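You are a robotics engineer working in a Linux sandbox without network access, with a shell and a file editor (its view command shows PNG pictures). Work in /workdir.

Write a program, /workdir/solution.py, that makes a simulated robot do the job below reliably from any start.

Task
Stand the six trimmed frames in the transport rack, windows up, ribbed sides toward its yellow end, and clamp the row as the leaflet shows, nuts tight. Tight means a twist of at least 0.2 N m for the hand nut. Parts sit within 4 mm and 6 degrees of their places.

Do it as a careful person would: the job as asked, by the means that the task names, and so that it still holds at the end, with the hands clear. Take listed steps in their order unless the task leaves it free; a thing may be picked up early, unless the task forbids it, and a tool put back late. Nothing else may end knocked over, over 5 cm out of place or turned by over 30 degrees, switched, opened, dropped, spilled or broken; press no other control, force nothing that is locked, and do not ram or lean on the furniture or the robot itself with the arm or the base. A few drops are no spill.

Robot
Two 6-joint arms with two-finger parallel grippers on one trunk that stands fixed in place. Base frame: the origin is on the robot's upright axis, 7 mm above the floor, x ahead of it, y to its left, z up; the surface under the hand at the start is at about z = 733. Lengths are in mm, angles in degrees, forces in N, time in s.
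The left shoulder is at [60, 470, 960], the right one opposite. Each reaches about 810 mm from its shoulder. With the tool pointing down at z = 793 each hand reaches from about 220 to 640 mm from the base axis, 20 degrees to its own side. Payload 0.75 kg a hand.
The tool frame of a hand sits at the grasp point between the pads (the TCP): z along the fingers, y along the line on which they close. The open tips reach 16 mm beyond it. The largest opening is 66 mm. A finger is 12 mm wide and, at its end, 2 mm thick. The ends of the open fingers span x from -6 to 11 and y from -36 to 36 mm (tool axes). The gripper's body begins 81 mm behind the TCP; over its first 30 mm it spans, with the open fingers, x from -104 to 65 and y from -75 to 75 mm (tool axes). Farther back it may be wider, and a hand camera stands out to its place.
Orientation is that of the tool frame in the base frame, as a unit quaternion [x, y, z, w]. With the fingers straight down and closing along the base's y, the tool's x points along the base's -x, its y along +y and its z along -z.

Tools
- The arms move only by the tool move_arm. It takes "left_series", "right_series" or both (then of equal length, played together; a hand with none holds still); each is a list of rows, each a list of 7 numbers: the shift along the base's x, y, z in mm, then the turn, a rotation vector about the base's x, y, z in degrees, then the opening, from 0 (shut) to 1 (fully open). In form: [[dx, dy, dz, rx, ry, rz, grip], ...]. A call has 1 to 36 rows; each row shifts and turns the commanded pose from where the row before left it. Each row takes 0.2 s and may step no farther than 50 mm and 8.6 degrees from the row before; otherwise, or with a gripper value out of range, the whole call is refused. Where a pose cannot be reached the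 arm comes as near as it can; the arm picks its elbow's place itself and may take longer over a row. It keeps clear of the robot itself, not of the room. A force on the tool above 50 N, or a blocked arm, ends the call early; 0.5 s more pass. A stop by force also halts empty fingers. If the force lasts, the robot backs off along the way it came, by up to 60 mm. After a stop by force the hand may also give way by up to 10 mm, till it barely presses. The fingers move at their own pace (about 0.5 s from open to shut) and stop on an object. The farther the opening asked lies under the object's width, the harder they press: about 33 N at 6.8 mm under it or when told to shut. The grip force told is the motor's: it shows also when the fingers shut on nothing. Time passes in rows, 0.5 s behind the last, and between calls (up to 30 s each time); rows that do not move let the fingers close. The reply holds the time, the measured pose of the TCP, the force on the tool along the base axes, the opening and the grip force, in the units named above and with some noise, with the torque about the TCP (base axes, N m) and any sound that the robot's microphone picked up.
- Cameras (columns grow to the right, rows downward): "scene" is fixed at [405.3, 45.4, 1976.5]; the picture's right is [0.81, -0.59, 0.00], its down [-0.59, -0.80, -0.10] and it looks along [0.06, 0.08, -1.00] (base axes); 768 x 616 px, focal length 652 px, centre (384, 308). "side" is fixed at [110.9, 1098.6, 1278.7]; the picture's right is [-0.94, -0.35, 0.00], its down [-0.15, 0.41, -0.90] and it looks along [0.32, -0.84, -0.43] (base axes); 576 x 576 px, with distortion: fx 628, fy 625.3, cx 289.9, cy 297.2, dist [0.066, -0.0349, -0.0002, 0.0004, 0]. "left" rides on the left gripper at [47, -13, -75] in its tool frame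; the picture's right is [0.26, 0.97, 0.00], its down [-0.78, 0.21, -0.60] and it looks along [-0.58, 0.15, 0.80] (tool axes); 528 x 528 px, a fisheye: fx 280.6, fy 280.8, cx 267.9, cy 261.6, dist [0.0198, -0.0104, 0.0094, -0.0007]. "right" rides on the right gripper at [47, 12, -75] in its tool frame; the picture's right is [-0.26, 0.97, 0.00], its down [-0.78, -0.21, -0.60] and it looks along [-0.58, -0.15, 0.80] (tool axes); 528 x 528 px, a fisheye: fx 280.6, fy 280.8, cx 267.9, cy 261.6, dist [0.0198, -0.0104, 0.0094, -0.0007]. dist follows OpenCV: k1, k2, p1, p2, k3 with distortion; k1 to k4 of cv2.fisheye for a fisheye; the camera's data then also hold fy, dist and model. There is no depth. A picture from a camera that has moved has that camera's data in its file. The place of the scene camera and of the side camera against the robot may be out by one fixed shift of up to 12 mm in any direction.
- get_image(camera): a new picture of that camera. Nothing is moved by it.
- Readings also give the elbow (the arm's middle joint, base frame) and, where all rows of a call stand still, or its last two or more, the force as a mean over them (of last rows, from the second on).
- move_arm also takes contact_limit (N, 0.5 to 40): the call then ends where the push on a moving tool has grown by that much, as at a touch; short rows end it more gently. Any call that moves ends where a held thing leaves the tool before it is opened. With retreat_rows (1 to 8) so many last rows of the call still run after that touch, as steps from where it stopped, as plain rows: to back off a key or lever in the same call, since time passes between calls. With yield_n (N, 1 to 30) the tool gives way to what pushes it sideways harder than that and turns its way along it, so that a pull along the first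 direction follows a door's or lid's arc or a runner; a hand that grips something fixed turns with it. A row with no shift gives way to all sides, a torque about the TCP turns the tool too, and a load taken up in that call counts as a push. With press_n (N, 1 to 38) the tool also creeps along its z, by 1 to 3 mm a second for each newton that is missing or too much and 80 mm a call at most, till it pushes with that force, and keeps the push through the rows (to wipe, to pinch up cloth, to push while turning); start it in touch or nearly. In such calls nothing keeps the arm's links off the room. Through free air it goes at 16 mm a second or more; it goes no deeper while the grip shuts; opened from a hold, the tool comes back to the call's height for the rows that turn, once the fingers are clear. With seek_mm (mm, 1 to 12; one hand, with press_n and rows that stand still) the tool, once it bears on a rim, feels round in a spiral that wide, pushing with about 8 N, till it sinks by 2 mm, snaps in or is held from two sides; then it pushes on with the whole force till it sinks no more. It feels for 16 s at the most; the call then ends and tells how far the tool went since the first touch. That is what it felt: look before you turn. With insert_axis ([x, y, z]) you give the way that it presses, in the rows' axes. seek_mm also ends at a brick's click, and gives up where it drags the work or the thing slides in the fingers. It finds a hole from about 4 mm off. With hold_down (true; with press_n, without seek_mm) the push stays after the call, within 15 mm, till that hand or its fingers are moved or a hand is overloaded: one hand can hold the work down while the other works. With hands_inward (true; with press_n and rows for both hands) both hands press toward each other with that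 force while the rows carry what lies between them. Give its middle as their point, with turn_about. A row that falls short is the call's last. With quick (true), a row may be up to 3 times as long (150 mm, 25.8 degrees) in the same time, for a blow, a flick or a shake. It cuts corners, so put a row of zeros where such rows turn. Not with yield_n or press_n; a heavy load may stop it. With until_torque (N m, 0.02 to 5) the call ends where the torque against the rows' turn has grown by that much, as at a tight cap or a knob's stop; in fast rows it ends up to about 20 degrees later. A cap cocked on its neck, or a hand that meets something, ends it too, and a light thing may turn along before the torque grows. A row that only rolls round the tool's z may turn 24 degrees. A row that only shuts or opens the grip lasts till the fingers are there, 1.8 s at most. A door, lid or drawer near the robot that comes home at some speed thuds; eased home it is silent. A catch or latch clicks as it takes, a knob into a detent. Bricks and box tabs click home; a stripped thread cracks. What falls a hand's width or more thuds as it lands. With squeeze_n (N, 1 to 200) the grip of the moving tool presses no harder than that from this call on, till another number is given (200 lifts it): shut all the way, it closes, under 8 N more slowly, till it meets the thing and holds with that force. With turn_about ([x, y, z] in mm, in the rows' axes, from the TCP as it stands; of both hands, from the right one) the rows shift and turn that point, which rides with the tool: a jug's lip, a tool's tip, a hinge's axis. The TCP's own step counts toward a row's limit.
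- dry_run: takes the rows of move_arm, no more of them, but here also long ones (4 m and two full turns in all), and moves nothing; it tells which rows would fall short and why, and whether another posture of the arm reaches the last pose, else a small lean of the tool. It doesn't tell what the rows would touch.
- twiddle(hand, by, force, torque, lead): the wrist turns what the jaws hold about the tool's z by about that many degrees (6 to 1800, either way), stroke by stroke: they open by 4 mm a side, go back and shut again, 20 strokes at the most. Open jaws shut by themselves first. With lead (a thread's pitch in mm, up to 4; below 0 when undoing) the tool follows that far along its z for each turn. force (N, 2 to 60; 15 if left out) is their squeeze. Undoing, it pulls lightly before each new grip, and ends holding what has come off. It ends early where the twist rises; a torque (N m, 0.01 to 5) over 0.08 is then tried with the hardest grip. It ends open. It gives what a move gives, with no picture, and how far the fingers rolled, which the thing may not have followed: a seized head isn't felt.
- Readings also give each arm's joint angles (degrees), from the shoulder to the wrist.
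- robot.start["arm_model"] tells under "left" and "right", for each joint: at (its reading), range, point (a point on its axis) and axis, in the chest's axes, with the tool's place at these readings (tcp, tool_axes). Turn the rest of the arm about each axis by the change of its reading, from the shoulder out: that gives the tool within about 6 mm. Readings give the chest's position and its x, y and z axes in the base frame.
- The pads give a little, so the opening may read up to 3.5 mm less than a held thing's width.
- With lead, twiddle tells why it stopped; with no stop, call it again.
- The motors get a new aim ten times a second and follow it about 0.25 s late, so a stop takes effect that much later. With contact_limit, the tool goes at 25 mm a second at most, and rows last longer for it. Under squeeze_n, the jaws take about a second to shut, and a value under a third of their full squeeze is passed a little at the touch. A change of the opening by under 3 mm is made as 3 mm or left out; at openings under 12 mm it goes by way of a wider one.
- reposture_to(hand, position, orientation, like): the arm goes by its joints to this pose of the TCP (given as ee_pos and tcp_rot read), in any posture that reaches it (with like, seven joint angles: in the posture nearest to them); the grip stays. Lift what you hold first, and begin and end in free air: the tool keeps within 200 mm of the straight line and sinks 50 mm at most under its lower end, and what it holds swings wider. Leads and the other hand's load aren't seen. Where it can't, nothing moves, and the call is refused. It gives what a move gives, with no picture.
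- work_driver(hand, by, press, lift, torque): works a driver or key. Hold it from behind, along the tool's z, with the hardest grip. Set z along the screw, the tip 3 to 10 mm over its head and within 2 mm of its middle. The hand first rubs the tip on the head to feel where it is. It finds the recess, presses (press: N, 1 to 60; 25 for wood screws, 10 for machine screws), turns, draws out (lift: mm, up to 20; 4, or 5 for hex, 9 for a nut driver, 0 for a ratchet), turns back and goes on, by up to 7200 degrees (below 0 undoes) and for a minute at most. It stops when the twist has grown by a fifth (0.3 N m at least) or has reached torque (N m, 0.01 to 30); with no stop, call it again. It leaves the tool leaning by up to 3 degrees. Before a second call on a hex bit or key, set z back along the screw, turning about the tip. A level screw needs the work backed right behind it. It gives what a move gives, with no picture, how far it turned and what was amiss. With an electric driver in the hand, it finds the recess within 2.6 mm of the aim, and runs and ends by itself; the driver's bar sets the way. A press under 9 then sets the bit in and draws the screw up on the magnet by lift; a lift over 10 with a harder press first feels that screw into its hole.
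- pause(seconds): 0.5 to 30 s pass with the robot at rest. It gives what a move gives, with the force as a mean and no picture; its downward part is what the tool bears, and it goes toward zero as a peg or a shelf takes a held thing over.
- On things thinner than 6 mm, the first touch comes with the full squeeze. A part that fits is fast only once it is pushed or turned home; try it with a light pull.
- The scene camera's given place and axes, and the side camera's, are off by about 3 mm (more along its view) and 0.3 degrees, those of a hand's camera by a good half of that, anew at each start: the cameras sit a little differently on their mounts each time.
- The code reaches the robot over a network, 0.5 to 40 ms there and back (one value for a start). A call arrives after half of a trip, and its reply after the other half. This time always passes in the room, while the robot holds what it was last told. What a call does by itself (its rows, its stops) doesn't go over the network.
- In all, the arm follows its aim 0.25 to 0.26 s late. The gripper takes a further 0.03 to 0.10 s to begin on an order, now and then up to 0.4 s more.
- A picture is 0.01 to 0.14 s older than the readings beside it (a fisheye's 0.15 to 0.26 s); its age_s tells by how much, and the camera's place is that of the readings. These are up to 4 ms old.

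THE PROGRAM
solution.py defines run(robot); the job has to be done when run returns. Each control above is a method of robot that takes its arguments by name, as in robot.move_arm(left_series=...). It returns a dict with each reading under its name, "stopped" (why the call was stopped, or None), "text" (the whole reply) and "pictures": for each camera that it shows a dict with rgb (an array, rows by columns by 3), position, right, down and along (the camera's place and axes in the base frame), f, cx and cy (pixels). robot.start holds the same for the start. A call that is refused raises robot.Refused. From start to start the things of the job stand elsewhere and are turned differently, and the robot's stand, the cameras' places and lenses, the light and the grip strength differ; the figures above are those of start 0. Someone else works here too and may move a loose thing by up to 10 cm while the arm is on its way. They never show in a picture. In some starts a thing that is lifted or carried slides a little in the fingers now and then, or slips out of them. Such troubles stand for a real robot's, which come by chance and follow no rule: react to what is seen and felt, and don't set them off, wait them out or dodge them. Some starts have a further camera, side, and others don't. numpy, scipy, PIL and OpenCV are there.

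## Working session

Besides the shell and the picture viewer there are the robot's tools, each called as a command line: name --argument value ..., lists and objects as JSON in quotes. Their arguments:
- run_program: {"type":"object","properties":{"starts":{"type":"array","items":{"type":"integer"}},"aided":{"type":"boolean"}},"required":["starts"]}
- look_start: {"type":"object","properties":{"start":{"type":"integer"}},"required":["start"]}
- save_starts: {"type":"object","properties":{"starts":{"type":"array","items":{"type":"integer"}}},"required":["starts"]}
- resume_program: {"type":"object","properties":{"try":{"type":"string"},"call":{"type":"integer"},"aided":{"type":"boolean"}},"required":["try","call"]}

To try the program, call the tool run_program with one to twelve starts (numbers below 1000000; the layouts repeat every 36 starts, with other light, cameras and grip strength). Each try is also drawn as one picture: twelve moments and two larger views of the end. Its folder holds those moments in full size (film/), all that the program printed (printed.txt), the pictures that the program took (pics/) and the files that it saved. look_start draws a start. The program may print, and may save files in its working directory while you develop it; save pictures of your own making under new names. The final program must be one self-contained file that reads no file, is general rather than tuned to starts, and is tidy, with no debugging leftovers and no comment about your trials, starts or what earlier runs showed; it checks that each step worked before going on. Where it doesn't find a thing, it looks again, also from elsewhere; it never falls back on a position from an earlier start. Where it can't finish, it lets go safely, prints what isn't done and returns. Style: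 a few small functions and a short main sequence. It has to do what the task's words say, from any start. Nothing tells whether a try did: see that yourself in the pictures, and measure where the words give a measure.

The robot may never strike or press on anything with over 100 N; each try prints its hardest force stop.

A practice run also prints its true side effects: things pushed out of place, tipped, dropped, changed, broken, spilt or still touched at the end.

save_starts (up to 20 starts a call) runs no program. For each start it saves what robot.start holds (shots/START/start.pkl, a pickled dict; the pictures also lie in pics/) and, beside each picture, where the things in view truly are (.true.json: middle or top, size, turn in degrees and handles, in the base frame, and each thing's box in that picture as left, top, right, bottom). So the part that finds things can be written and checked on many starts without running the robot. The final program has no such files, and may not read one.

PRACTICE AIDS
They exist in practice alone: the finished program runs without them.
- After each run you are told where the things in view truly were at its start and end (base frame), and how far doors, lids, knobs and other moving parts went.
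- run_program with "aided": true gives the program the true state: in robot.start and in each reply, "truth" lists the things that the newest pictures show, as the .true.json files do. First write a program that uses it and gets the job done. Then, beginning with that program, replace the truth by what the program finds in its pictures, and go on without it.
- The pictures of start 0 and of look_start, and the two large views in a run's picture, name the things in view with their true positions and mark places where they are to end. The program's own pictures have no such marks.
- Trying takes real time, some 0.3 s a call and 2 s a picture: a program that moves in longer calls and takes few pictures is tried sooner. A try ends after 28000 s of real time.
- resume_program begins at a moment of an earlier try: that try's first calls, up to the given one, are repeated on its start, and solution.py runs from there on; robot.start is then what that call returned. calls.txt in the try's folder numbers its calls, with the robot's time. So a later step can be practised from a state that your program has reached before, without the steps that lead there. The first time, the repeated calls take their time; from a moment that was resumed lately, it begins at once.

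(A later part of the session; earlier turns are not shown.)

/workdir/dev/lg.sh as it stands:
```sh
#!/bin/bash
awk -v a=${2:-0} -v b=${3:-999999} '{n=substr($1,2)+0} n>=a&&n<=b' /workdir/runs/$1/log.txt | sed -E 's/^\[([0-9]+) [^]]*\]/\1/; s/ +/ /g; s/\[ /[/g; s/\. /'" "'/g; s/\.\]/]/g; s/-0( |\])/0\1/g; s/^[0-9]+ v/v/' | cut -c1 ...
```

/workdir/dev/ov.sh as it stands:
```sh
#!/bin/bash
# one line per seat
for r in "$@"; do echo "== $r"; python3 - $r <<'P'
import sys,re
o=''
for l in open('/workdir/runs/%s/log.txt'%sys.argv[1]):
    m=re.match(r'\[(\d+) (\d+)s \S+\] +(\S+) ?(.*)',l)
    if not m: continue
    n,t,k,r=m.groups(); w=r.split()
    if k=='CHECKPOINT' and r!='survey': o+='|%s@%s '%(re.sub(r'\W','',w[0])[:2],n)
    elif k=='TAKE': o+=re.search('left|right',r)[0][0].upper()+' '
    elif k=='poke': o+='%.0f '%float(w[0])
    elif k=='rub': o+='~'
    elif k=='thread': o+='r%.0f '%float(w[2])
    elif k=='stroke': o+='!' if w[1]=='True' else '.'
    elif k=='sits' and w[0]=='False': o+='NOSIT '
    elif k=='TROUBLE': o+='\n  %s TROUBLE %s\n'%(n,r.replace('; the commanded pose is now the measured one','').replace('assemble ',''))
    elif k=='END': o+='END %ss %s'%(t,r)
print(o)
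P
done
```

run_program --starts '[2,6,8,9,14,15,21,26,29,32]' --aided true

```text
start 2: the program ran to its end; ended at 3570 s after 1857 calls; force stops 4, the hardest at 50 N; side effects: none; picture: runs/028_start2/film.png
truly, at the start (base frame, mm): transport rack middle [578.0, -31.0, 843.0], turned -91.0 degrees; trimmed frame middle [556.0, 228.0, 823.0], turned -9.0 degrees; trimmed frame middle [574.0, 309.0, 823.0], turned 178.0 degrees; trimmed frame middle [557.0, 376.0, 823.0], turned -5.0 degrees; trimmed frame middle [655.0, 468.0, 823.0], turned -176.0 degrees; trimmed frame middle [426.0, -354.0, 766.0], turned -84.0 degrees; trimmed frame middle [654.0, -419.0, 766.0], turned -168.0 degrees; foam pad middle [414.0, 172.0, 793.0], turned -5.0 degrees; spacer tube middle [368.0, 407.0, 837.0], turned -89.0 degrees; foam pad middle [426.0, -113.0, 793.0], turned -4.0 degrees; spacer tube middle [369.0, 347.0, 837.0], turned -89.0 degrees; hold-down bar middle [338.0, -8.0, 756.0], turned -97.0 degrees; hand nut middle [348.0, 264.0, 756.0], turned -101.0 degrees; hand nut middle [452.0, 455.0, 756.0], turned -87.0 degrees; peg board middle [368.0, 377.0, 768.0], turned -89.0 degrees
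truly, at the end (base frame, mm): transport rack middle [597.0, -37.0, 843.0], turned -90.0 degrees; trimmed frame middle [591.0, 67.0, 836.0], turned 0.0 degrees; trimmed frame middle [591.0, 25.0, 836.0], turned 0.0 degrees; trimmed frame middle [591.0, -16.0, 836.0], turned -1.0 degrees; trimmed frame middle [590.0, -59.0, 836.0], turned -1.0 degrees; trimmed frame middle [588.0, -101.0, 836.0], turned -1.0 degrees; trimmed frame middle [589.0, -142.0, 836.0], turned -1.0 degrees; foam pad middle [597.0, 102.0, 806.0], turned 90.0 degrees; spacer tube middle [595.0, -206.0, 840.0], turned -154.0 degrees; foam pad middle [595.0, -176.0, 806.0], turned -91.0 degrees; spacer tube middle [598.0, 130.0, 840.0], turned -162.0 degrees; hold-down bar middle [597.0, -38.0, 920.0], turned -91.0 degrees; hand nut middle [598.0, 131.0, 936.0], turned -142.0 degrees; hand nut middle [595.0, -205.0, 936.0], turned 178.0 degrees
Trouble: the right arm has no room at its goal
The row is clamped.

start 6: the program ran to its end; ended at 3691 s after 1923 calls; force stops 0; side effects: none; picture: runs/028_start6/film.png
truly, at the start (base frame, mm): transport rack middle [573.0, 42.0, 843.0], turned -97.0 degrees; trimmed frame middle [578.0, 286.0, 823.0], turned -2.0 degrees; trimmed frame middle [574.0, 346.0, 823.0], turned 175.0 degrees; trimmed frame middle [578.0, 415.0, 823.0], turned -4.0 degrees; trimmed frame middle [612.0, 478.0, 823.0], turned 180.0 degrees; trimmed frame middle [415.0, -326.0, 766.0], turned 83.0 degrees; trimmed frame middle [690.0, -316.0, 766.0], turned -72.0 degrees; foam pad middle [424.0, 148.0, 793.0], turned -11.0 degrees; spacer tube middle [406.0, 382.0, 836.0], turned -85.0 degrees; foam pad middle [398.0, -76.0, 793.0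], turned 0.0 degrees; spacer tube middle [411.0, 322.0, 836.0], turned -85.0 degrees; hold-down bar middle [346.0, -7.0, 756.0], turned -93.0 degrees; hand nut middle [426.0, 453.0, 756.0], turned 133.0 degrees; hand nut middle [503.0, 585.0, 756.0], turned -81.0 degrees; peg board middle [409.0, 352.0, 768.0], turned -85.0 degrees
truly, at the end (base frame, mm): transport rack middle [573.0, 43.0, 843.0], turned -97.0 degrees; trimmed frame middle [578.0, 148.0, 836.0], turned -7.0 degrees; trimmed frame middle [572.0, 106.0, 836.0], turned -7.0 degrees; trimmed frame middle [567.0, 64.0, 836.0], turned -7.0 degrees; trimmed frame middle [562.0, 23.0, 836.0], turned -7.0 degrees; trimmed frame middle [552.0, -60.0, 836.0], turned -7.0 degrees; trimmed frame middle [557.0, -19.0, 836.0], turned -7.0 degrees; foam pad middle [589.0, 181.0, 806.0], turned 83.0 degrees; spacer tube middle [552.0, -123.0, 839.0], turned -163.0 degrees; foam pad middle [554.0, -95.0, 806.0], turned -97.0 degrees; spacer tube middle [594.0, 210.0, 839.0], turned -98.0 degrees; hold-down bar middle [572.0, 44.0, 919.0], turned -97.0 degrees; hand nut middle [593.0, 210.0, 935.0], turned 130.0 degrees; hand nut middle [552.0, -123.0, 935.0], turned 131.0 degrees; spacer block middle [498.0, -805.0, 774.0], turned -92.0 degrees
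Trouble: stopped in row 9 (right hand): the held thing left the tool; the commanded pose is now the measured one
Trouble: a frame is not where it should be
The row is clamped.

start 8: the program ran to its end; ended at 858 s after 507 calls; force stops 0; side effects: row frame on the floor; picture: runs/028_start8/film.png
truly, at the start (base frame, mm): transport rack middle [585.0, -24.0, 826.0], turned -90.0 degrees; trimmed frame middle [620.0, 214.0, 806.0], turned -8.0 degrees; trimmed frame middle [630.0, 298.0, 806.0], turned 179.0 degrees; trimmed frame middle [620.0, 377.0, 806.0], turned -1.0 degrees; trimmed frame middle [645.0, 464.0, 806.0], turned -179.0 degrees; trimmed frame middle [454.0, -392.0, 749.0], turned 82.0 degrees; trimmed frame middle [666.0, -350.0, 749.0], turned 83.0 degrees; foam pad middle [460.0, 102.0, 776.0], turned 0.0 degrees; spacer tube middle [445.0, 381.0, 820.0], turned -89.0 degrees; foam pad middle [460.0, -108.0, 776.0], turned 0.0 degrees; spacer tube middle [446.0, 321.0, 820.0], turned -89.0 degrees; hold-down bar middle [397.0, -49.0, 739.0], turned -96.0 degrees; hand nut middle [417.0, 253.0, 739.0], turned -46.0 degrees; hand nut middle [433.0, 491.0, 739.0], turned -40.0 degrees; red knob middle [499.0, 851.0, 741.0], turned -90.0 degrees; white cog middle [609.0, 856.0, 741.0], turned -90.0 degrees
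truly, at the end (base frame, mm): transport rack middle [585.0, -24.0, 826.0], turned -90.0 degrees; trimmed frame middle [579.0, 80.0, 819.0], turned 0.0 degrees; trimmed frame middle [404.0, 54.0, 9.0], turned 84.0 degrees; trimmed frame middle [620.0, 377.0, 806.0], turned -1.0 degrees; trimmed frame middle [645.0, 464.0, 806.0], turned -179.0 degrees; trimmed frame middle [454.0, -392.0, 749.0], turned 82.0 degrees; trimmed frame middle [666.0, -350.0, 749.0], turned 83.0 degrees; foam pad middle [460.0, 102.0, 776.0], turned 0.0 degrees; spacer tube middle [445.0, 381.0, 820.0], turned -89.0 degrees; foam pad middle [460.0, -108.0, 776.0], turned 0.0 degrees; spacer tube middle [446.0, 321.0, 820.0], turned -89.0 degrees; hold-down bar middle [397.0, -49.0, 739.0], turned -96.0 degrees; hand nut middle [417.0, 253.0, 739.0], turned -46.0 degrees; hand nut middle [433.0, 491.0, 739.0], turned -40.0 degrees
Trouble: stopped in row 4 (left hand): the held thing left the tool; the commanded pose is now the measured one
Trouble: a frame is not to be seen
Trouble: a frame is not to be seen
Trouble: a frame is not to be seen
Trouble: a frame is not to be seen
Trouble: a frame is not to be seen
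Trouble: a frame is not to be seen

start 9: the program ran to its end; ended at 2678 s after 1352 calls; force stops 0; side effects: none; picture: runs/028_start9/film.png
truly, at the start (base frame, mm): transport rack middle [487.0, 42.0, 840.0], turned -81.0 degrees; trimmed frame middle [422.0, 261.0, 820.0], turned 12.0 degrees; trimmed frame middle [493.0, 387.0, 820.0], turned -169.0 degrees; trimmed frame middle [406.0, 431.0, 820.0], turned 11.0 degrees; trimmed frame middle [468.0, 539.0, 820.0], turned -148.0 degrees; trimmed frame middle [401.0, -287.0, 763.0], turned -76.0 degrees; trimmed frame middle [683.0, -267.0, 763.0], turned 179.0 degrees; foam pad middle [304.0, 118.0, 790.0], turned 14.0 degrees; spacer tube middle [230.0, 462.0, 833.0], turned -92.0 degrees; foam pad middle [362.0, -74.0, 790.0], turned 6.0 degrees; spacer tube middle [228.0, 402.0, 833.0], turned -92.0 degrees; hold-down bar middle [271.0, 16.0, 753.0], turned -80.0 degrees; hand nut middle [222.0, 283.0, 753.0], turned 9.0 degrees; hand nut middle [330.0, 343.0, 753.0], turned -173.0 degrees; peg board middle [229.0, 432.0, 765.0], turned -92.0 degrees
truly, at the end (base frame, mm): transport rack middle [485.0, 42.0, 840.0], turned -80.0 degrees; trimmed frame middle [460.0, 144.0, 833.0], turned 10.0 degrees; trimmed frame middle [468.0, 103.0, 833.0], turned 10.0 degrees; trimmed frame middle [475.0, 61.0, 833.0], turned 10.0 degrees; trimmed frame middle [482.0, 20.0, 833.0], turned 10.0 degrees; trimmed frame middle [488.0, -20.0, 833.0], turned 10.0 degrees; trimmed frame middle [495.0, -62.0, 833.0], turned 9.0 degrees; foam pad middle [460.0, 179.0, 803.0], turned 100.0 degrees; spacer tube middle [513.0, -123.0, 836.0], turned 14.0 degrees; foam pad middle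 [510.0, -95.0, 803.0], turned -80.0 degrees; spacer tube middle [456.0, 208.0, 836.0], turned -147.0 degrees; hold-down bar middle [485.0, 42.0, 916.0], turned -80.0 degrees; hand nut middle [513.0, -123.0, 932.0], turned -155.0 degrees; hand nut middle [456.0, 208.0, 932.0], turned -138.0 degrees; red knob middle [212.0, 880.0, 755.0], turned -79.0 degrees; white cog middle [318.0, 907.0, 755.0], turned 101.0 degrees
The row is clamped.

start 14: the program ran to its end; ended at 1503 s after 817 calls; force stops 0; side effects: none; picture: runs/028_start14/film.png
truly, at the start (base frame, mm): transport rack middle [532.0, 12.0, 832.0], turned -89.0 degrees; trimmed frame middle [567.0, 242.0, 812.0], turned 7.0 degrees; trimmed frame middle [580.0, 325.0, 812.0], turned -179.0 degrees; trimmed frame middle [583.0, 402.0, 812.0], turned 5.0 degrees; trimmed frame middle [529.0, 504.0, 812.0], turned -180.0 degrees; trimmed frame middle [421.0, -330.0, 755.0], turned -82.0 degrees; trimmed frame middle [748.0, -293.0, 755.0], turned 80.0 degrees; foam pad middle [386.0, 150.0, 782.0], turned 12.0 degrees; spacer tube middle [361.0, 477.0, 826.0], turned -107.0 degrees; foam pad middle [369.0, -95.0, 782.0], turned -1.0 degrees; spacer tube middle [344.0, 419.0, 826.0], turned -107.0 degrees; hold-down bar middle [306.0, 46.0, 745.0], turned -89.0 degrees; hand nut middle [301.0, 275.0, 745.0], turned 61.0 degrees; hand nut middle [371.0, 305.0, 745.0], turned -156.0 degrees; peg board middle [353.0, 448.0, 757.0], turned -107.0 degrees
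truly, at the end (base frame, mm): transport rack middle [532.0, 12.0, 832.0], turned -89.0 degrees; trimmed frame middle [524.0, 116.0, 825.0], turned 2.0 degrees; trimmed frame middle [525.0, 74.0, 825.0], turned 1.0 degrees; trimmed frame middle [526.0, 32.0, 825.0], turned 2.0 degrees; trimmed frame middle [527.0, -10.0, 825.0], turned 1.0 degrees; trimmed frame middle [528.0, -52.0, 825.0], turned 1.0 degrees; trimmed frame middle [788.0, -250.0, 755.0], turned 74.0 degrees; foam pad middle [386.0, 150.0, 782.0], turned 12.0 degrees; spacer tube middle [361.0, 477.0, 826.0], turned -107.0 degrees; foam pad middle [369.0, -95.0, 782.0], turned -1.0 degrees; spacer tube middle [344.0, 419.0, 826.0], turned -107.0 degrees; hold-down bar middle [306.0, 46.0, 745.0], turned -89.0 degrees; hand nut middle [301.0, 275.0, 745.0], turned 61.0 degrees; hand nut middle [371.0, 305.0, 745.0], turned -156.0 degrees; peg board middle [353.0, 448.0, 757.0], turned -107.0 degrees
Trouble: the right arm does not reach that far
Trouble: no frame can be taken to its place
Trouble: no frame can be taken to its place
Trouble: no frame can be taken to its place
Trouble: no frame can be taken to its place
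Trouble: no frame can be taken to its place
Trouble: no frame can be taken to its place

start 15: the program ran to its end; ended at 2422 s after 1213 calls; force stops 4, the hardest at 50 N; side effects: none; picture: runs/028_start15/film.png
truly, at the start (base frame, mm): transport rack middle [585.0, -22.0, 826.0], turned -80.0 degrees; trimmed frame middle [499.0, 189.0, 806.0], turned 13.0 degrees; trimmed frame middle [473.0, 261.0, 806.0], turned -168.0 degrees; trimmed frame middle [452.0, 320.0, 806.0], turned 17.0 degrees; trimmed frame middle [489.0, 420.0, 806.0], turned -159.0 degrees; trimmed frame middle [485.0, -453.0, 749.0], turned -66.0 degrees; trimmed frame middle [729.0, -347.0, 749.0], turned 53.0 degrees; foam pad middle [416.0, 39.0, 776.0], turned 14.0 degrees; spacer tube middle [303.0, 287.0, 819.0], turned -78.0 degrees; foam pad middle [442.0, -235.0, 776.0], turned 9.0 degrees; spacer tube middle [315.0, 228.0, 819.0], turned -78.0 degrees; hold-down bar middle [334.0, -63.0, 739.0], turned -83.0 degrees; hand nut middle [332.0, 163.0, 739.0], turned -172.0 degrees; hand nut middle [297.0, 378.0, 739.0], turned 93.0 degrees; peg board middle [309.0, 258.0, 751.0], turned -78.0 degrees
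truly, at the end (base frame, mm): transport rack middle [585.0, -22.0, 826.0], turned -80.0 degrees; trimmed frame middle [561.0, 80.0, 819.0], turned 10.0 degrees; trimmed frame middle [568.0, 40.0, 819.0], turned 10.0 degrees; trimmed frame middle [575.0, -2.0, 819.0], turned 10.0 degrees; trimmed frame middle [582.0, -44.0, 819.0], turned 10.0 degrees; trimmed frame middle [596.0, -126.0, 819.0], turned 9.0 degrees; trimmed frame middle [589.0, -85.0, 819.0], turned 10.0 degrees; foam pad middle [561.0, 115.0, 789.0], turned 99.0 degrees; spacer tube middle [613.0, -187.0, 822.0], turned 146.0 degrees; foam pad middle [607.0, -159.0, 789.0], turned -81.0 degrees; spacer tube middle [557.0, 144.0, 822.0], turned -111.0 degrees; hold-down bar middle [588.0, 13.0, 912.0], turned -80.0 degrees; hand nut middle [332.0, 163.0, 739.0], turned -172.0 degrees; hand nut middle [297.0, 378.0, 739.0], turned 93.0 degrees; red knob middle [272.0, 766.0, 741.0], turned -78.0 degrees; white cog middle [379.0, 794.0, 741.0], turned -78.0 degrees
Trouble: stopped in row 2 (left hand): the force on the tool passed its limit at 50 N (the readings are from after the stop); the commanded pose is now the measured one
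Trouble: no bar can be taken to its place
Trouble: no bar can be taken to its place
Trouble: no bar can be taken to its place
Trouble: no bar can be taken to its place
Trouble: no bar can be taken to its place
Trouble: no bar can be taken to its place

start 21: the program ran to its end; ended at 3212 s after 1675 calls; force stops 0; side effects: none; picture: runs/028_start21/film.png
truly, at the start (base frame, mm): transport rack middle [569.0, -18.0, 845.0], turned -89.0 degrees; trimmed frame middle [573.0, 225.0, 825.0], turned -1.0 degrees; trimmed frame middle [634.0, 306.0, 825.0], turned 169.0 degrees; trimmed frame middle [589.0, 375.0, 825.0], turned -8.0 degrees; trimmed frame middle [717.0, 438.0, 825.0], turned -174.0 degrees; trimmed frame middle [357.0, -328.0, 768.0], turned -98.0 degrees; trimmed frame middle [593.0, -401.0, 768.0], turned -6.0 degrees; foam pad middle [417.0, 146.0, 795.0], turned -10.0 degrees; spacer tube middle [433.0, 355.0, 838.0], turned -96.0 degrees; foam pad middle [400.0, -79.0, 795.0], turned -7.0 degrees; spacer tube middle [427.0, 295.0, 838.0], turned -96.0 degrees; hold-down bar middle [344.0, 26.0, 758.0], turned -94.0 degrees; hand nut middle [354.0, 318.0, 758.0], turned 16.0 degrees; hand nut middle [498.0, 443.0, 758.0], turned 122.0 degrees; peg board middle [430.0, 325.0, 770.0], turned -96.0 degrees
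truly, at the end (base frame, mm): transport rack middle [571.0, -18.0, 845.0], turned -91.0 degrees; trimmed frame middle [564.0, 87.0, 838.0], turned 0.0 degrees; trimmed frame middle [565.0, 45.0, 838.0], turned 0.0 degrees; trimmed frame middle [565.0, 3.0, 838.0], turned 0.0 degrees; trimmed frame middle [565.0, -38.0, 838.0], turned -1.0 degrees; trimmed frame middle [564.0, -122.0, 838.0], turned -1.0 degrees; trimmed frame middle [565.0, -80.0, 838.0], turned -1.0 degrees; foam pad middle [571.0, 122.0, 808.0], turned 90.0 degrees; spacer tube middle [570.0, -185.0, 841.0], turned 10.0 degrees; foam pad middle [569.0, -156.0, 808.0], turned -91.0 degrees; spacer tube middle [574.0, 151.0, 841.0], turned -98.0 degrees; hold-down bar middle [571.0, -18.0, 921.0], turned -91.0 degrees; hand nut middle [573.0, 150.0, 937.0], turned -30.0 degrees; hand nut middle [570.0, -186.0, 937.0], turned -26.0 degrees; spacer block middle [409.0, -834.0, 776.0], turned -97.0 degrees
The row is clamped.

start 26: the program ran to its end; ended at 8768 s after 4902 calls; force stops 1, the hardest at 50 N; side effects: none; picture: runs/028_start26/film.png
truly, at the start (base frame, mm): transport rack middle [616.0, 55.0, 837.0], turned -98.0 degrees; trimmed frame middle [606.0, 311.0, 817.0], turned 5.0 degrees; trimmed frame middle [631.0, 383.0, 817.0], turned -180.0 degrees; trimmed frame middle [613.0, 450.0, 817.0], turned -2.0 degrees; trimmed frame middle [698.0, 531.0, 817.0], turned -171.0 degrees; trimmed frame middle [394.0, -240.0, 760.0], turned -95.0 degrees; trimmed frame middle [629.0, -289.0, 760.0], turned 83.0 degrees; foam pad middle [483.0, 179.0, 787.0], turned -3.0 degrees; spacer tube middle [450.0, 489.0, 831.0], turned -87.0 degrees; foam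 pad middle [433.0, -32.0, 787.0], turned -2.0 degrees; spacer tube middle [454.0, 429.0, 831.0], turned -87.0 degrees; hold-down bar middle [362.0, 107.0, 750.0], turned -92.0 degrees; hand nut middle [401.0, 347.0, 750.0], turned -161.0 degrees; hand nut middle [506.0, 591.0, 750.0], turned 169.0 degrees; peg board middle [452.0, 459.0, 762.0], turned -87.0 degrees
truly, at the end (base frame, mm): transport rack middle [721.0, 168.0, 837.0], turned -123.0 degrees; trimmed frame middle [778.0, 271.0, 836.0], turned -33.0 degrees; trimmed frame middle [747.0, 222.0, 831.0], turned -33.0 degrees; trimmed frame middle [727.0, 189.0, 830.0], turned -33.0 degrees; trimmed frame middle [705.0, 154.0, 830.0], turned -33.0 degrees; trimmed frame middle [659.0, 84.0, 830.0], turned -33.0 degrees; trimmed frame middle [682.0, 119.0, 830.0], turned -33.0 degrees; foam pad middle [799.0, 289.0, 801.0], turned 57.0 degrees; spacer tube middle [630.0, 27.0, 834.0], turned 91.0 degrees; foam pad middle [647.0, 51.0, 800.0], turned -123.0 degrees; spacer tube middle [812.0, 310.0, 834.0], turned -143.0 degrees; hold-down bar middle [722.0, 168.0, 914.0], turned 57.0 degrees; hand nut middle [812.0, 309.0, 930.0], turned -91.0 degrees; hand nut middle [630.0, 27.0, 930.0], turned 91.0 degrees; spacer block middle [481.0, -766.0, 768.0], turned -95.0 degrees
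Trouble: a nut does not come tight
Trouble: no hand can turn a nut
Trouble: a nut does not come tight
Trouble: a nut does not come tight
Trouble: stopped in row 8 (left hand): the force on the tool passed its limit at 50 N (the readings are from after the stop); the commanded pose is now the measured one
Trouble: no hand can turn a nut
Trouble: no hand can turn a nut

start 29: the program ran to its end; ended at 1871 s after 954 calls; force stops 0; side effects: none; picture: runs/028_start29/film.png
truly, at the start (base frame, mm): transport rack middle [491.0, 43.0, 836.0], turned -100.0 degrees; trimmed frame middle [551.0, 284.0, 816.0], turned -18.0 degrees; trimmed frame middle [579.0, 365.0, 816.0], turned 173.0 degrees; trimmed frame middle [573.0, 429.0, 816.0], turned -9.0 degrees; trimmed frame middle [603.0, 516.0, 816.0], turned 154.0 degrees; trimmed frame middle [312.0, -291.0, 759.0], turned -109.0 degrees; trimmed frame middle [668.0, -239.0, 759.0], turned 171.0 degrees; foam pad middle [369.0, 178.0, 786.0], turned -5.0 degrees; spacer tube middle [417.0, 519.0, 830.0], turned -116.0 degrees; foam pad middle [341.0, -21.0, 786.0], turned -8.0 degrees; spacer tube middle [391.0, 465.0, 830.0], turned -116.0 degrees; hold-down bar middle [293.0, 77.0, 749.0], turned -101.0 degrees; hand nut middle [672.0, 133.0, 749.0], turned -176.0 degrees; hand nut middle [354.0, 334.0, 749.0], turned -56.0 degrees; peg board middle [404.0, 492.0, 761.0], turned -116.0 degrees
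truly, at the end (base frame, mm): transport rack middle [492.0, 43.0, 836.0], turned -100.0 degrees; trimmed frame middle [498.0, 115.0, 829.0], turned -10.0 degrees; trimmed frame middle [491.0, 74.0, 829.0], turned -10.0 degrees; trimmed frame middle [482.0, 34.0, 829.0], turned -10.0 degrees; trimmed frame middle [476.0, -7.0, 830.0], turned -10.0 degrees; trimmed frame middle [461.0, -88.0, 830.0], turned -10.0 degrees; trimmed frame middle [468.0, -47.0, 830.0], turned -10.0 degrees; foam pad middle [515.0, 166.0, 800.0], turned 80.0 degrees; spacer tube middle [417.0, 519.0, 830.0], turned -116.0 degrees; foam pad middle [511.0, 164.0, 869.0], turned 79.0 degrees; spacer tube middle [391.0, 465.0, 830.0], turned -116.0 degrees; hold-down bar middle [293.0, 77.0, 749.0], turned -101.0 degrees; hand nut middle [672.0, 133.0, 749.0], turned -176.0 degrees; hand nut middle [354.0, 334.0, 749.0], turned -56.0 degrees; spacer block middle [347.0, -779.0, 767.0], turned -99.0 degrees; spacer block middle [441.0, -793.0, 767.0], turned -99.0 degrees
Trouble: stopped in row 11 (left hand): the held thing left the tool; the commanded pose is now the measured one
Trouble: the left arm does not reach that far
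Trouble: a pad is not to be seen
Trouble: stopped in row 1 (left hand): the held thing left the tool; the commanded pose is now the measured one
Trouble: a pad is not to be seen
Trouble: a pad is not to be seen
Trouble: a pad is not to be seen

start 32: the program ran to its end; ended at 2869 s after 1461 calls; force stops 0; side effects: none; picture: runs/028_start32/film.png
truly, at the start (base frame, mm): transport rack middle [573.0, -13.0, 843.0], turned -81.0 degrees; trimmed frame middle [522.0, 228.0, 823.0], turned -5.0 degrees; trimmed frame middle [554.0, 294.0, 823.0], turned 175.0 degrees; trimmed frame middle [564.0, 364.0, 823.0], turned 5.0 degrees; trimmed frame middle [548.0, 457.0, 823.0], turned -172.0 degrees; trimmed frame middle [360.0, -344.0, 766.0], turned -96.0 degrees; trimmed frame middle [580.0, -365.0, 766.0], turned 7.0 degrees; foam pad middle [390.0, 98.0, 793.0], turned -7.0 degrees; spacer tube middle [390.0, 415.0, 836.0], turned -92.0 degrees; foam pad middle [364.0, -106.0, 793.0], turned -6.0 degrees; spacer tube middle [388.0, 355.0, 836.0], turned -92.0 degrees; hold-down bar middle [314.0, 1.0, 756.0], turned -90.0 degrees; hand nut middle [313.0, 240.0, 756.0], turned 92.0 degrees; hand nut middle [391.0, 293.0, 756.0], turned -175.0 degrees; peg board middle [389.0, 385.0, 768.0], turned -92.0 degrees
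truly, at the end (base frame, mm): transport rack middle [570.0, -15.0, 843.0], turned -81.0 degrees; trimmed frame middle [548.0, 88.0, 836.0], turned 9.0 degrees; trimmed frame middle [555.0, 46.0, 836.0], turned 9.0 degrees; trimmed frame middle [561.0, 6.0, 836.0], turned 9.0 degrees; trimmed frame middle [568.0, -36.0, 836.0], turned 9.0 degrees; trimmed frame middle [580.0, -119.0, 836.0], turned 8.0 degrees; trimmed frame middle [574.0, -77.0, 836.0], turned 9.0 degrees; foam pad middle [548.0, 122.0, 806.0], turned 99.0 degrees; spacer tube middle [596.0, -181.0, 839.0], turned 174.0 degrees; foam pad middle [593.0, -151.0, 806.0], turned -81.0 degrees; spacer tube middle [544.0, 151.0, 839.0], turned -104.0 degrees; hold-down bar middle [570.0, -15.0, 919.0], turned -81.0 degrees; hand nut middle [596.0, -181.0, 935.0], turned 4.0 degrees; hand nut middle [544.0, 151.0, 935.0], turned 144.0 degrees; spacer block middle [454.0, -850.0, 774.0], turned -93.0 degrees
The row is clamped.
```

```bash
cd /workdir; dev/ov.sh 028_start{2,6,8,9,14,15,21,26,29,32} | cut -c1-420; df -h /workdir | tail -1
```

```text
== 028_start2
|fr@55 L 16 1 |fr@134 L R 0 |fr@211 L R ~1 |fr@286 L R ~4 ~9 1 |fr@415 R 0 |fr@468 R R ~12 1 |pa@568 L L 0 |pa@646 R -1 |tu@707 L ~177 1 |tu@782 L R 1 |ba@859 R 25 
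  924 TROUBLE the right arm has no room at its goal @ insert hover go travel route

  938 TROUBLE stopped in row 5 (right hand): the force on the tool passed its limit at 50 N (the readings are from after the stop) @ carry go travel follow play

  951 TROUBLE stopped in row 5 (right hand): the force on the tool passed its limit at 50 N (the readings are from after the stop) @ carry go travel follow play

  965 TROUBLE stopped in row 5 (right hand): the force on the tool passed its limit at 50 N (the readings are from after the stop) @ carry go travel follow play
|ba@1020 R 1 |nu@1073 L 0 r-0 |nu@1136 L R ~1 r-3 |ti@1222 .................!!|ti@1506 ............!
  1754 TROUBLE stopped in row 7 (right hand): the force on the tool passed its limit at 50 N (the readings are from after the stop) @ tighten turn_nut follow play
!.!.!|ti@1835 .!END 3570s cpu 488
== 028_start6
|fr@55 L -0 |fr@112 L L ~0 |fr@201 L 2 |fr@256 L L 1 |fr@345 R 
  367 TROUBLE stopped in row 9 (right hand): the held thing left the tool @ fetch take glide follow play

  393 TROUBLE a frame is not where it should be @ put_aside set_down carry check_load confirm

  416 TROUBLE a frame is not where it should be @ put_aside set_down carry check_load confirm

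  440 TROUBLE a frame is not where it should be @ put_aside set_down carry check_load confirm
|fr@496 R L ~0 |fr@587 R 
  633 TROUBLE a frame is not where it should be @ fill put_in insert hover confirm
|fr@711 R 1 |pa@769 L L -1 NOSIT |pa@863 R 1 |tu@924 L ~-0 |tu@988 L R ~~1 |ba@1066 L ~15 1 |nu@1141 L ~3 r9 ~2 r5 ~2 r5 ~-1 r-5 |nu@1274 L R ~0 r-0 |ti@1356 ................!|ti@1629 ................!!|ti@1897 .!END 3691s cpu 572
== 028_start8
|fr@55 L ~0 |fr@121 L 
  175 TROUBLE stopped in row 4 (left hand): the held thing left the tool @ carry go travel follow play

  230 TROUBLE a frame is not to be seen @ look_around

  285 TROUBLE a frame is not to be seen @ look_around

  340 TROUBLE a frame is not to be seen @ look_around

  395 TROUBLE a frame is not to be seen @ look_around

  450 TROUBLE a frame is not to be seen @ look_around

  505 TROUBLE a frame is not to be seen @ look_around
END 858s cpu 312
== 028_start9
|fr@55 L 1 |fr@107 L 16 0 |fr@176 L 0 |fr@227 L ~1 |fr@282 R ~~0 |fr@337 R R -0 |pa@420 L -1 |pa@475 R -0 |tu@534 L ~0 |tu@596 L R ~1 |ba@673 L 1 |nu@724 L -1 r-3 |nu@778 L R 0 r-0 |ti@859 .......!!|ti@1073 ..............!|ti@1314 .!END 2678s cpu 381
== 028_start14
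|fr@55 L ~2 |fr@114 L L ~12 ~0 |fr@212 L 0 |fr@268 L L 16 1 |fr@363 R 0 |fr@412 R 
  447 TROUBLE the right arm does not reach that far @ put_in fetch take settle glide
|fr@502 
  509 TROUBLE no frame can be taken to its place @ fill put_in fetch choose
|fr@564 
  571 TROUBLE no frame can be taken to its place @ fill put_in fetch choose
|fr@626 
  632 TROUBLE no frame can be taken to its place @ fill put_in fetch choose
|fr@687 
  693 TROUBLE no frame can be taken to its place @ fill put_in fetch choose
|fr@748 
  754 TROUBLE no frame can be taken to its place @ fill put_in fetch choose
|fr@809 
  815 TROUBLE no frame can be taken to its place @ fill put_in fetch choose
END 1503s cpu 413
== 028_start15
|fr@55 L ~-0 |fr@115 L R ~1 |fr@190 L R ~1 |fr@263 L R 0 |fr@338 R ~0 |fr@399 R 1 |pa@448 L L ~-1 |pa@531 R -2 |tu@589 L -0 |tu@652 L R ~~1 |ba@733 L ~10 
  799 TROUBLE stopped in row 2 (left hand): the force on the tool passed its limit at 50 N (the readings are from after the stop) @ poke settle glide follow play

  814 TROUBLE stopped in row 4 (left hand): the force on the tool passed its limit at 50 N (the readings are from after the stop) @ carry go travel follow play

  829 TROUBLE stopped in row 6 (left hand): the force on the tool passed its limit at 50 N (the readings are from after the stop) @ carry go travel follow play

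  842 TROUBLE stopped in row 4 (left hand): the force on the tool passed its limit at 50 N (the readings are from after the stop) @ carry go travel follow play
|ba@898 
  905 TROUBLE no bar can be taken to its place @ fill put_in fetch choose
|ba@960 
  966 TROUBLE no bar can be taken to its place @ fill put_in fetch choose
|ba@1021 
  1027 TROUBLE no bar can be taken to its place @ fill put_in fetch choose
|ba@1082 
  1088 TROUBLE no bar can be taken to its place @ fill put_in fetch choose
|ba@1143 
  1149 TROUBLE no bar can be taken to its place @ fill put_in fetch choose
|ba@1204 
  1211 TROUBLE no bar can be taken to its place @ fill put_in fetch choose
END 2422s cpu 549
== 028_start21
|fr@55 L 1 |fr@104 L L ~11 0 |fr@205 L L 0 |fr@281 L R 0 |fr@356 R -0 |fr@408 R -0 |pa@458 L L 1 |pa@537 R 0 |tu@598 L ~168 ~0 |tu@685 L R 0 |ba@765 R 25 ~23 ~12 ~~4 25 ~13 ~24 2 |nu@970 L 0 r-0 |nu@1036 L R -0 r-0 |ti@1113 ................!|ti@1381 ...............!!|ti@1648 .!END 3212s cpu 439
== 028_start26
|fr@55 L 0 |fr@111 L L 1 |fr@180 L ~1 |fr@232 L L 16 ~2 |fr@334 R 1 |fr@385 R ~0 |pa@441 L L -1 |pa@519 R -0 |tu@568 L 0 |tu@625 L R 1 |ba@707 L L ~3 |nu@790 L ~-0 r-1 |nu@851 L R ~1 r-1 |ti@924 ..........
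  1093 TROUBLE stopped in row 5 (left hand): the held thing left the tool @ tighten turn_nut follow play
......................
  1517 TROUBLE a nut does not come tight @ tighten
|ti@1573 ...!|ti@1619 ......................!|ti@1907 
  1907 TROUBLE no hand can turn a nut @ tighten
|ti@1961 ...........................................!|ti@2720 ............................................
  3251 TROUBLE a nut does not come tight @ tighten
|ti@3307 ......................................................................
  4427 TROUBLE a nut does not come tight @ tighten
|ti@4482 ..................
  4784 TROUBLE stopped in row 5 (left hand): the held thing left the tool @ tighten turn_nut follow play

  4790 TROUBLE stopped in row 8 (left hand): the force on the tool passed its limit at 50 N (the readings are from after the stop) @ tighten turn_nut follow play
|ti@4845 
  4845 TROUBLE no hand can turn a nut @ tighten
|ti@4900 
  4900 TROUBLE no hand can turn a nut @ tighten
END 8768s cpu 766
== 028_start29
|fr@55 L 
  74 TROUBLE stopped in row 11 (left hand): the held thing left the tool @ fetch take glide follow play
|fr@129 L 0 |fr@178 L ~0 |fr@230 L -1 |fr@287 L L 2 |fr@360 R -0 |fr@416 R 0 |pa@471 L -2 
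  532 TROUBLE the left arm does not reach that far @ fill put_in straighten glide

  561 TROUBLE a pad is not where it should be @ put_aside set_down carry check_load confirm

  589 TROUBLE a pad is not where it should be @ put_aside set_down carry check_load confirm

  615 TROUBLE a pad is not where it should be @ put_aside set_down carry check_load confirm

  671 TROUBLE a pad is not to be seen @ look_around
|pa@726 R L 
  786 TROUBLE stopped in row 1 (left hand): the held thing left the tool @ hover go travel follow play

  842 TROUBLE a pad is not to be seen @ look_around

  897 TROUBLE a pad is not to be seen @ look_around

  952 TROUBLE a pad is not to be seen @ look_around
END 1871s cpu 563
== 028_start32
|fr@55 L 1 |fr@101 L R 0 |fr@178 L R 0 |fr@257 L R 1 |fr@325 R 16 0 |fr@396 R 0 |pa@445 L 2 |pa@512 R ~3 |tu@567 L ~1 |tu@627 L R ~0 |ba@709 L 25 1 |nu@780 L ~0 r-1 |nu@835 L R 0 r-0 |ti@916 ..............!|ti@1158 .................!!|ti@1433 .!END 2869s cpu 391
/dev/vda        252G  9.7G   72G  12% /
```

```bash
cd /workdir; export W=230; dev/lg.sh 028_start8 121 177; echo; dev/lg.sh 028_start14 412 450; echo; dev/lg.sh 028_start29 471 565; tail -n1 -q runs/028_*/log.txt
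```

```text
v0121_8 sits lr rack 0.84 moved 0.3 0.2 err [-0.6 0.6 -1.8 0 0 0.5]
v0121_9 sits lr frame 0.82 moved 0.1 0.1 err [-1 0.4 0.1 0.1 0.3 -0.1]
121 sits True [-104.9 1.4 88.1] true [-104 1 88] 90 90.0
121 FILLED frame cpu 78 mem 326
121 CHECKPOINT ('frame', -63.0)
128 try 174 0.87
128 try -27 0.27
v0128_0 examine ll frame 0.96 moved 0.2 0.1 err [-1 1.3 0 0 0 0 ]
128 TAKE frame [622 300 804] left at[0 67 -10] z[0.5 0 -0.9] y[0 1 0] c0.5 [21 34 80 -17 39 31]
v0135_1 approach l frame 0.51 moved 0.0 0.0 err [-1 1.3 0 0 0 0 ]
v0143_2 take ll frame 0.98 moved 0.3 0.1 err [-0.9 1.3 0 0 0 0.1]
v0149_3 approach l frame 0.65 moved 0.0 0.0 err [-0.9 1.3 0 0 0 0.1]
v0158_4 take l frame 0.93 moved 1.3 0.8 err [-1.7 0.7 -0.1 -1.1 -0.3 -1 ]
158 taken open 15.9 off [-0.3 0.3 0.9] [-0.4 -0.6 -0.4]
158 EXCHANGE ('air', 4.0, [315.0, -27.0, 980.0], 'left at[-1 66 -10] z[0.5 -0.6 -0.6] y[0.5 -0.4 0.8] c0.0', 'right at[-82 30 0] z[0 0.3 -1 ] y[-0.4 -0.9 -0.2] c2.5')
v0162_5 carry l frame 0.06 moved 0.0 0.0 err [-2.8 -16.1 13.3 8.5 10.8 -1.6]
v0171_6 carry rrl frame 0.92+ moved 20.0 2.1 err [-1.6 -0.7 0.6 6.8 11.6 -0.8]
173 REPLY {'stopped': 'stopped in row 4 (left hand): the held thing left the tool; the commanded pose is now the measured one', 'heard': 'thud, thud'}
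175 TROUBLE stopped in row 4 (left hand): the held thing left the tool; the commanded pose is now the measured one @ carry go travel follow play
175 WITHDRAW right None
175 WITHDRAW left frame
177 CHECKPOINT survey

v0412_5 sits rr rack 0.82 moved 0.5 0.2 err [1.8 6.1 -1.4 0 0 0.3]
v0412_6 sits rr frame 0.90 moved 0.1 0.0 err [-1.2 -0.9 0.1 -0.1 -0.1 0.2]
412 sits True [62.7 1 88 ] true [63.9 1.9 88 ] 90 90.0
412 FILLED frame cpu 173 mem 326
412 CHECKPOINT ('frame', 105.0)
421 try 93 0.57
v0421_7 examine rr frame 0.87 moved 1.5 0.2 err [1.1 -1.8 0 0 0 0 ]
421 TAKE frame [755 -288 754] right at[-82 30 0] z[0.5 -0.1 -0.9] y[0.2 1 0 ] c2.6 [13 60 55 -18 39 34]
v0427_8 approach r frame 0.01 moved 0.0 0.0 err None
v0434_9 take rr frame 0.89++ moved 63.4 0.1 err [0.7 -1.4 0 0 0 0.1]
v0439_0 approach r frame 0.98 moved 0.1 0.0 err [0.7 -1.3 0 0 0 0 ]
447 TROUBLE the right arm does not reach that far @ put_in fetch take settle glide
447 WITHDRAW left None
447 WITHDRAW right None
449 CHECKPOINT survey

v0471_8 sits rr rack 0.82 moved 0.3 0.3 err [1.2 -5.9 -1.7 0 0 -0.3]
v0471_9 sits rr frame 0.89 moved 0.3 0.4 err [0.2 1.4 0.6 -0.1 -1.4 -0.5]
471 sits True [104.2 0.3 88.6] true [104 -1.1 88 ] 90 90.0
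471 FILLED frame cpu 255 mem 341
471 CHECKPOINT ('pad', -138.3)
v0480_0 examine ll pad 0.99 moved 0.5 0.2 err [-0.3 -0.8 0 0 0 0.5]
480 TAKE pad [363 179 784] left at[0 -80 37] z[-0.1 -0.8 -0.6] y[1 -0.1 0 ] c0.5 [9 23 126 70 54 -141]
v0486_1 approach l pad 0.99 moved 0.3 0.2 err [-0.2 -1.2 0 0 0 0.3]
v0493_2 take l pad 0.99 moved 0.6 0.6 err [-0.3 -1 0.4 -0.5 0.3 0.4]
493 taken open 10.2 off [-0.1 -1.2 0.1] [-0.3 -0.1 0.2]
493 INSERT left [45 19 129 -124 26 155]
v0512_3 insert rrl pad 0.91 moved 7.6 5.1 err [-5.1 -0.2 -6.2 3.7 -8.1 4.1]
v0512_4 insert rrl rack 0.72 moved 0.1 0.1 err [1.3 -5.7 -1.6 0 0 -0.5]
v0522_5 insert rrl pad 0.85 moved 2.2 1.0 err [-5 1 -8.1 6.8 -8.2 5 ]
v0522_6 insert rrl rack 0.75 moved 0.1 0.0 err [1.3 -5.9 -1.6 0 0 -0.5]
531 poke -1.7 [-0.2 0.9]
532 TROUBLE the left arm does not reach that far @ assemble fill put_in straighten glide
532 WITHDRAW right None
533 WITHDRAW left pad
v0541_7 withdraw rrl pad 0.32++ moved 0.0 0.0 err [-2.2 1.9 -1.1 5.1 -8.4 1.6]
v0551_8 carry l pad 0.02 moved 0.0 0.0 err None
v0561_9 carry rrl pad 0.04++ moved 0.0 0.0 err None
561 TROUBLE a pad is not where it should be @ put_aside set_down carry check_load confirm
[817 1503s 948/1975] END cpu 413
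[1213 2422s 1719/2858] END cpu 549
[1857 3570s 3555/4623] END cpu 488
[1675 3212s 3111/4109] END cpu 439
[4902 8768s 10911/12249] END cpu 766
[954 1871s 1196/2400] END cpu 563
[1461 2869s 2695/3651] END cpu 391
[1923 3691s 3326/4517] END cpu 572
[507 858s 532/1414] END cpu 312
[1352 2678s 2498/3443] END cpu 381
```

```bash
cd /workdir; export W=130; dev/lg.sh 028_start26 924 1910 | grep -v " turn_nut l nut\| turn_nut r nut" | cut -c1-110; cat dev/racktrack.py; python3 dev/racktrack.py 028_start26 | cut -c1-900
```

```text
v0924_3 sits rl rack 0.82 moved 1.6 0.2 err [0.2 -4.6 -1.8 0 0 -0.5]
v0924_4 sits rl nut 0.96 moved 0.1 0.1 err [-0.6 1.3 0.6 0.2 0 0 ]
924 sits True [168.2 -0.2 195.6] true [168.9 -1.5 195 ] 0 74.0
924 FILLED nut cpu 341 mem 326
924 CHECKPOINT tighten
939 stroke 16 False z 195.1 [-167.7 0.7 195 ] 0 -33.0 T 21 15 8 -1 12 19 20
953 stroke 16 False z 194.7 [-167.7 0.7 195 ] 0 -33.0 T -3 -7 0 11 4 1 -1
967 stroke 16 False z 194.4 [-167.9 -1.3 195 ] 0 216.0 T -6 -1 -2 8 0 3 3
982 stroke 16 False z 194.1 [-167.9 -1.3 194 ] 0 103.0 T -1 0 0 9 7 3 3
997 stroke 16 False z 193.7 [-167.9 -1.3 194 ] 0 -10.0 T 3 2 0 8 -1 0 6
1010 stroke 16 False z 193.4 [-168.2 0.7 194 ] 0 242.0 T 0 5 0 8 5 3 6
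1023 stroke 16 False z 193.1 [-168.5 -0.3 193 ] 0 130.0 T -1 0 0 11 4 1 6
1038 stroke 16 False z 192.7 [-168.5 -0.3 193 ] 0 16.0 T 2 1 0 8 5 4 3
1055 stroke 16 False z 192.1 [-168.5 -0.3 192 ] 0 257.0 T 0 5 0 5 1 1 3
1075 stroke 16 False z 191.6 [-167.9 -1.1 192 ] 0 143.0 T 10 13 12 18 8 3 9
1091 REPLY {'stopped': 'stopped in row 5 (left hand): the held thing left the tool; the commanded pose is now 
1093 TROUBLE stopped in row 5 (left hand): the held thing left the tool; the commanded pose is now the measure
1097 stroke 16 False z 191.4 [-168.7 -0.1 192 ] 0 105.0 T 0 15 11 19 -9 -4 -2
1117 stroke 16 False z 191.0 [-168 -0.5 192 ] 0 100.0 T -3 -3 0 2 0 -1 -2
1137 stroke 16 False z 190.6 [-167.4 0.8 192 ] 0 106.0 T -3 4 -2 -3 -1 0 1
1157 stroke 16 False z 190.2 [-167.4 0.8 192 ] 0 106.0 T -4 0 2 1 -1 -1 0
1177 stroke 16 False z 189.8 [-167.4 0.8 192 ] 0 106.0 T -3 0 -2 6 0 0 3
1197 stroke 16 False z 189.4 [-167.4 0.8 192 ] 0 106.0 T -1 -3 2 -4 5 -7 -15
1217 stroke 16 False z 189.0 [-167.4 0.8 192 ] 0 114.0 T -7 -3 -2 6 1 1 3
1237 stroke 16 False z 188.6 [-167.4 0.8 192 ] 0 114.0 T -3 -3 -8 -1 -13 1 -34
1257 stroke 16 False z 188.2 [-167.4 0.8 192 ] 0 114.0 T -3 1 -7 1 2 -1 3
1277 stroke 16 False z 187.9 [-167.4 0.8 192 ] 0 114.0 T -3 -24 -8 2 0 0 1
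1297 stroke 16 False z 187.5 [-167.4 0.8 192 ] 0 114.0 T -3 0 -4 3 0 -1 3
1317 stroke 16 False z 187.1 [-167.4 0.8 192 ] 0 114.0 T -4 -1 0 -1 1 -1 0
1337 stroke 16 False z 186.7 [-167.4 0.8 192 ] 0 114.0 T 3 2 -3 3 2 0 -6
1357 stroke 16 False z 186.3 [-167.4 0.8 192 ] 0 114.0 T -1 1 -13 -4 2 -8 3
1377 stroke 16 False z 185.9 [-167.7 1.7 192 ] 0 116.0 T 0 0 -4 -4 4 -1 0
1397 stroke 16 False z 185.5 [-167.7 1.7 192 ] 0 116.0 T -3 -4 -7 -1 3 0 3
1417 stroke 16 False z 185.1 [-167.7 1.7 192 ] 0 116.0 T -4 -4 -2 6 1 1 0
1437 stroke 16 False z 184.7 [-167.7 1.7 192 ] 0 116.0 T -28 -3 -9 -1 0 1 -28
1457 stroke 16 False z 184.4 [-167.7 1.7 192 ] 0 116.0 T -4 -1 0 3 4 1 -21
1477 stroke 16 False z 184.0 [-167.7 -1.2 192 ] 0 118.0 T -6 -3 -11 0 1 0 3
1497 stroke 16 False z 183.6 [-167.7 -1.2 192 ] 0 118.0 T -6 -3 -6 6 -4 3 1
1517 stroke 16 False z 183.2 [-167.7 -1.2 192 ] 0 121.0 T 0 2 0 6 2 -1 3
1517 TROUBLE a nut does not come tight @ assemble tighten
1517 WITHDRAW left None
1520 WITHDRAW right None
1520 CHECKPOINT survey
v1573_7 look_around sll rack 0.76 moved 36.7 7.1 err [0.8 -4.6 -1.8 0 0 0.3]
1573 FOUND ra3/0 fr2/0 fr2/0 fr1/0 fr1/0 fr0/0 fr1/0 pa1/0 pa1/0 tu2/0 tu1/0 ba0/0 nu8/0 nu0/0 le? bo4/0
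1573 CHECKPOINT tighten
1588 stroke 10 False z 183.2 [-167.7 -1.2 192 ] 0 121.0 T 13 1 17 25
1600 stroke 10 False z 182.9 [-168.3 0.5 192 ] 0 120.0 T 14 6 21 12
1610 stroke 10 False z 182.8 [-168 -0.5 192 ] 0 55.0 T 40 13 29 13
1618 stroke 10 True z 182.8 [-168.6 -1.8 191 ] 0 -1.0 T 65
1619 TIGHT
1619 CHECKPOINT tighten
1635 stroke 14 False z 195.6 [168.2 0 195 ] 0 75.0 T 20 14 -1 -2 17 22
1647 stroke 14 False z 195.0 [168.2 0 195 ] 0 75.0 T 3 6 2 7 3 6
1659 stroke 14 False z 194.6 [168.2 0 195 ] 0 -21.0 T 1 4 5 17 0 1
1672 stroke 14 False z 194.3 [168.2 0 194 ] 0 243.0 T 3 4 3 19 3 7
1686 stroke 14 False z 194.0 [167.9 0.9 194 ] 0 146.0 T -3 0 3 19 6 6
1698 stroke 14 False z 193.8 [168.2 0 194 ] 0 50.0 T -13 3 4 18 9 0
1711 stroke 14 False z 193.5 [168.2 0 193 ] 0 -45.0 T 4 12 2 19 1 3
1723 stroke 14 False z 193.2 [167.9 0.9 193 ] 0 217.0 T 4 0 3 12 0 -1
1735 stroke 14 False z 192.8 [167.9 0.9 193 ] 0 121.0 T 8 6 0 16 3 1
1750 stroke 14 False z 192.5 [167.6 1.9 192 ] 0 25.0 T 0 0 2 19 6 6
1762 stroke 14 False z 192.2 [167.9 -2 192 ] 0 -73.0 T 7 3 4 18 3 6
1774 stroke 14 False z 191.8 [168.3 0.2 192 ] 0 191.0 T -2 0 3 19 3 1
1786 stroke 14 False z 191.6 [167.9 -2 191 ] 0 96.0 T 1 0 2 18 6 3
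1798 stroke 14 False z 191.2 [167.9 -2 191 ] 0 0.0 T 9 6 4 19 4 3
1810 stroke 14 False z 190.9 [167.6 -1 191 ] 0 263.0 T 6 6 1 12 4 1
1822 stroke 14 False z 190.5 [167.6 -1 190 ] 0 167.0 T 4 3 1 25 6 6
1834 stroke 14 False z 190.2 [167.6 -1 190 ] 0 71.0 T -1 6 0 22 3 -6
1848 stroke 14 False z 189.9 [167.6 -1 190 ] 0 -24.0 T 0 3 4 19 3 7
1861 stroke 14 False z 189.6 [167.3 -0.1 189 ] 0 239.0 T 6 3 3 20 4 5
1874 stroke 14 False z 189.2 [168.3 0.2 189 ] 0 142.0 T 3 7 3 19 3 5
1886 stroke 14 False z 188.9 [168.3 0.2 189 ] 0 47.0 T -1 4 -4 17 -1 5
1899 stroke 14 False z 188.6 [168.3 0.2 188 ] 0 -48.0 T 3 3 1 17 4 6
1906 stroke 14 True z 188.7 [168.3 0.2 188 ] 0 216.0 T 64
1907 TIGHT
1907 CHECKPOINT tighten
1907 TROUBLE no hand can turn a nut @ assemble tighten
1907 WITHDRAW left None
1907 WITHDRAW right None
1908 CHECKPOINT survey
exec(open('/workdir/dev/lib.py').read())
class Un(Un):
    def persistent_load(s,n): return None if 'imread' in n else eval(n)
for r in sys.argv[1:]:
    last=None; print(r)
    for f in sorted(glob.glob(f'/workdir/runs/{r}/v*.rec')):
        w,shots,t,d,who=rec(f); R=Dev.rack; k=(*R['centre'],R['yaw'])
        if last is None or np.abs(np.subtract(k,last)).max()>1: print(' ',f[-10:-4],who[0],t.kind,k,end=';'); last=k
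    print()
028_start26
  0055_1 look_around rack (616.0, 55.0, 837.0, -98.0);  0851_2 sits rack (616.0, 57.0, 837.0, -98.0);  0999_0 turn_nut nut (618.0, 57.0, 837.0, -99.0);  1012_1 turn_nut nut (620.0, 58.0, 837.0, -100.0);  1025_2 turn_nut nut (622.0, 58.0, 837.0, -100.0);  1040_3 turn_nut nut (621.0, 60.0, 837.0, -100.0);  1057_4 turn_nut nut (624.0, 60.0, 837.0, -101.0);  1077_5 turn_nut nut (628.0, 59.0, 837.0, -102.0);  1099_6 turn_nut nut (654.0, 62.0, 837.0, -110.0);  1119_7 turn_nut nut (656.0, 62.0, 837.0, -110.0);  1612_1 turn_nut nut (654.0, 63.0, 837.0, -110.0);  1625_2 turn_nut nut (650.0, 67.0, 837.0, -108.0);  1776_4 turn_nut nut (651.0, 65.0, 837.0, -107.0);  1997_9 turn_nut nut (653.0, 65.0, 837.0, -108.0);  2024_1 turn_nut nut (655.0, 65.0, 837.0, -109.0);  2046_3 turn_nut nut (658.0, 66.0, 837.0, -109.0);  2064_4 turn_nut nut (658.0, 69.0, 837.0, -109.0);  2082_5 turn_nut nut (661.0, 71.0,
```

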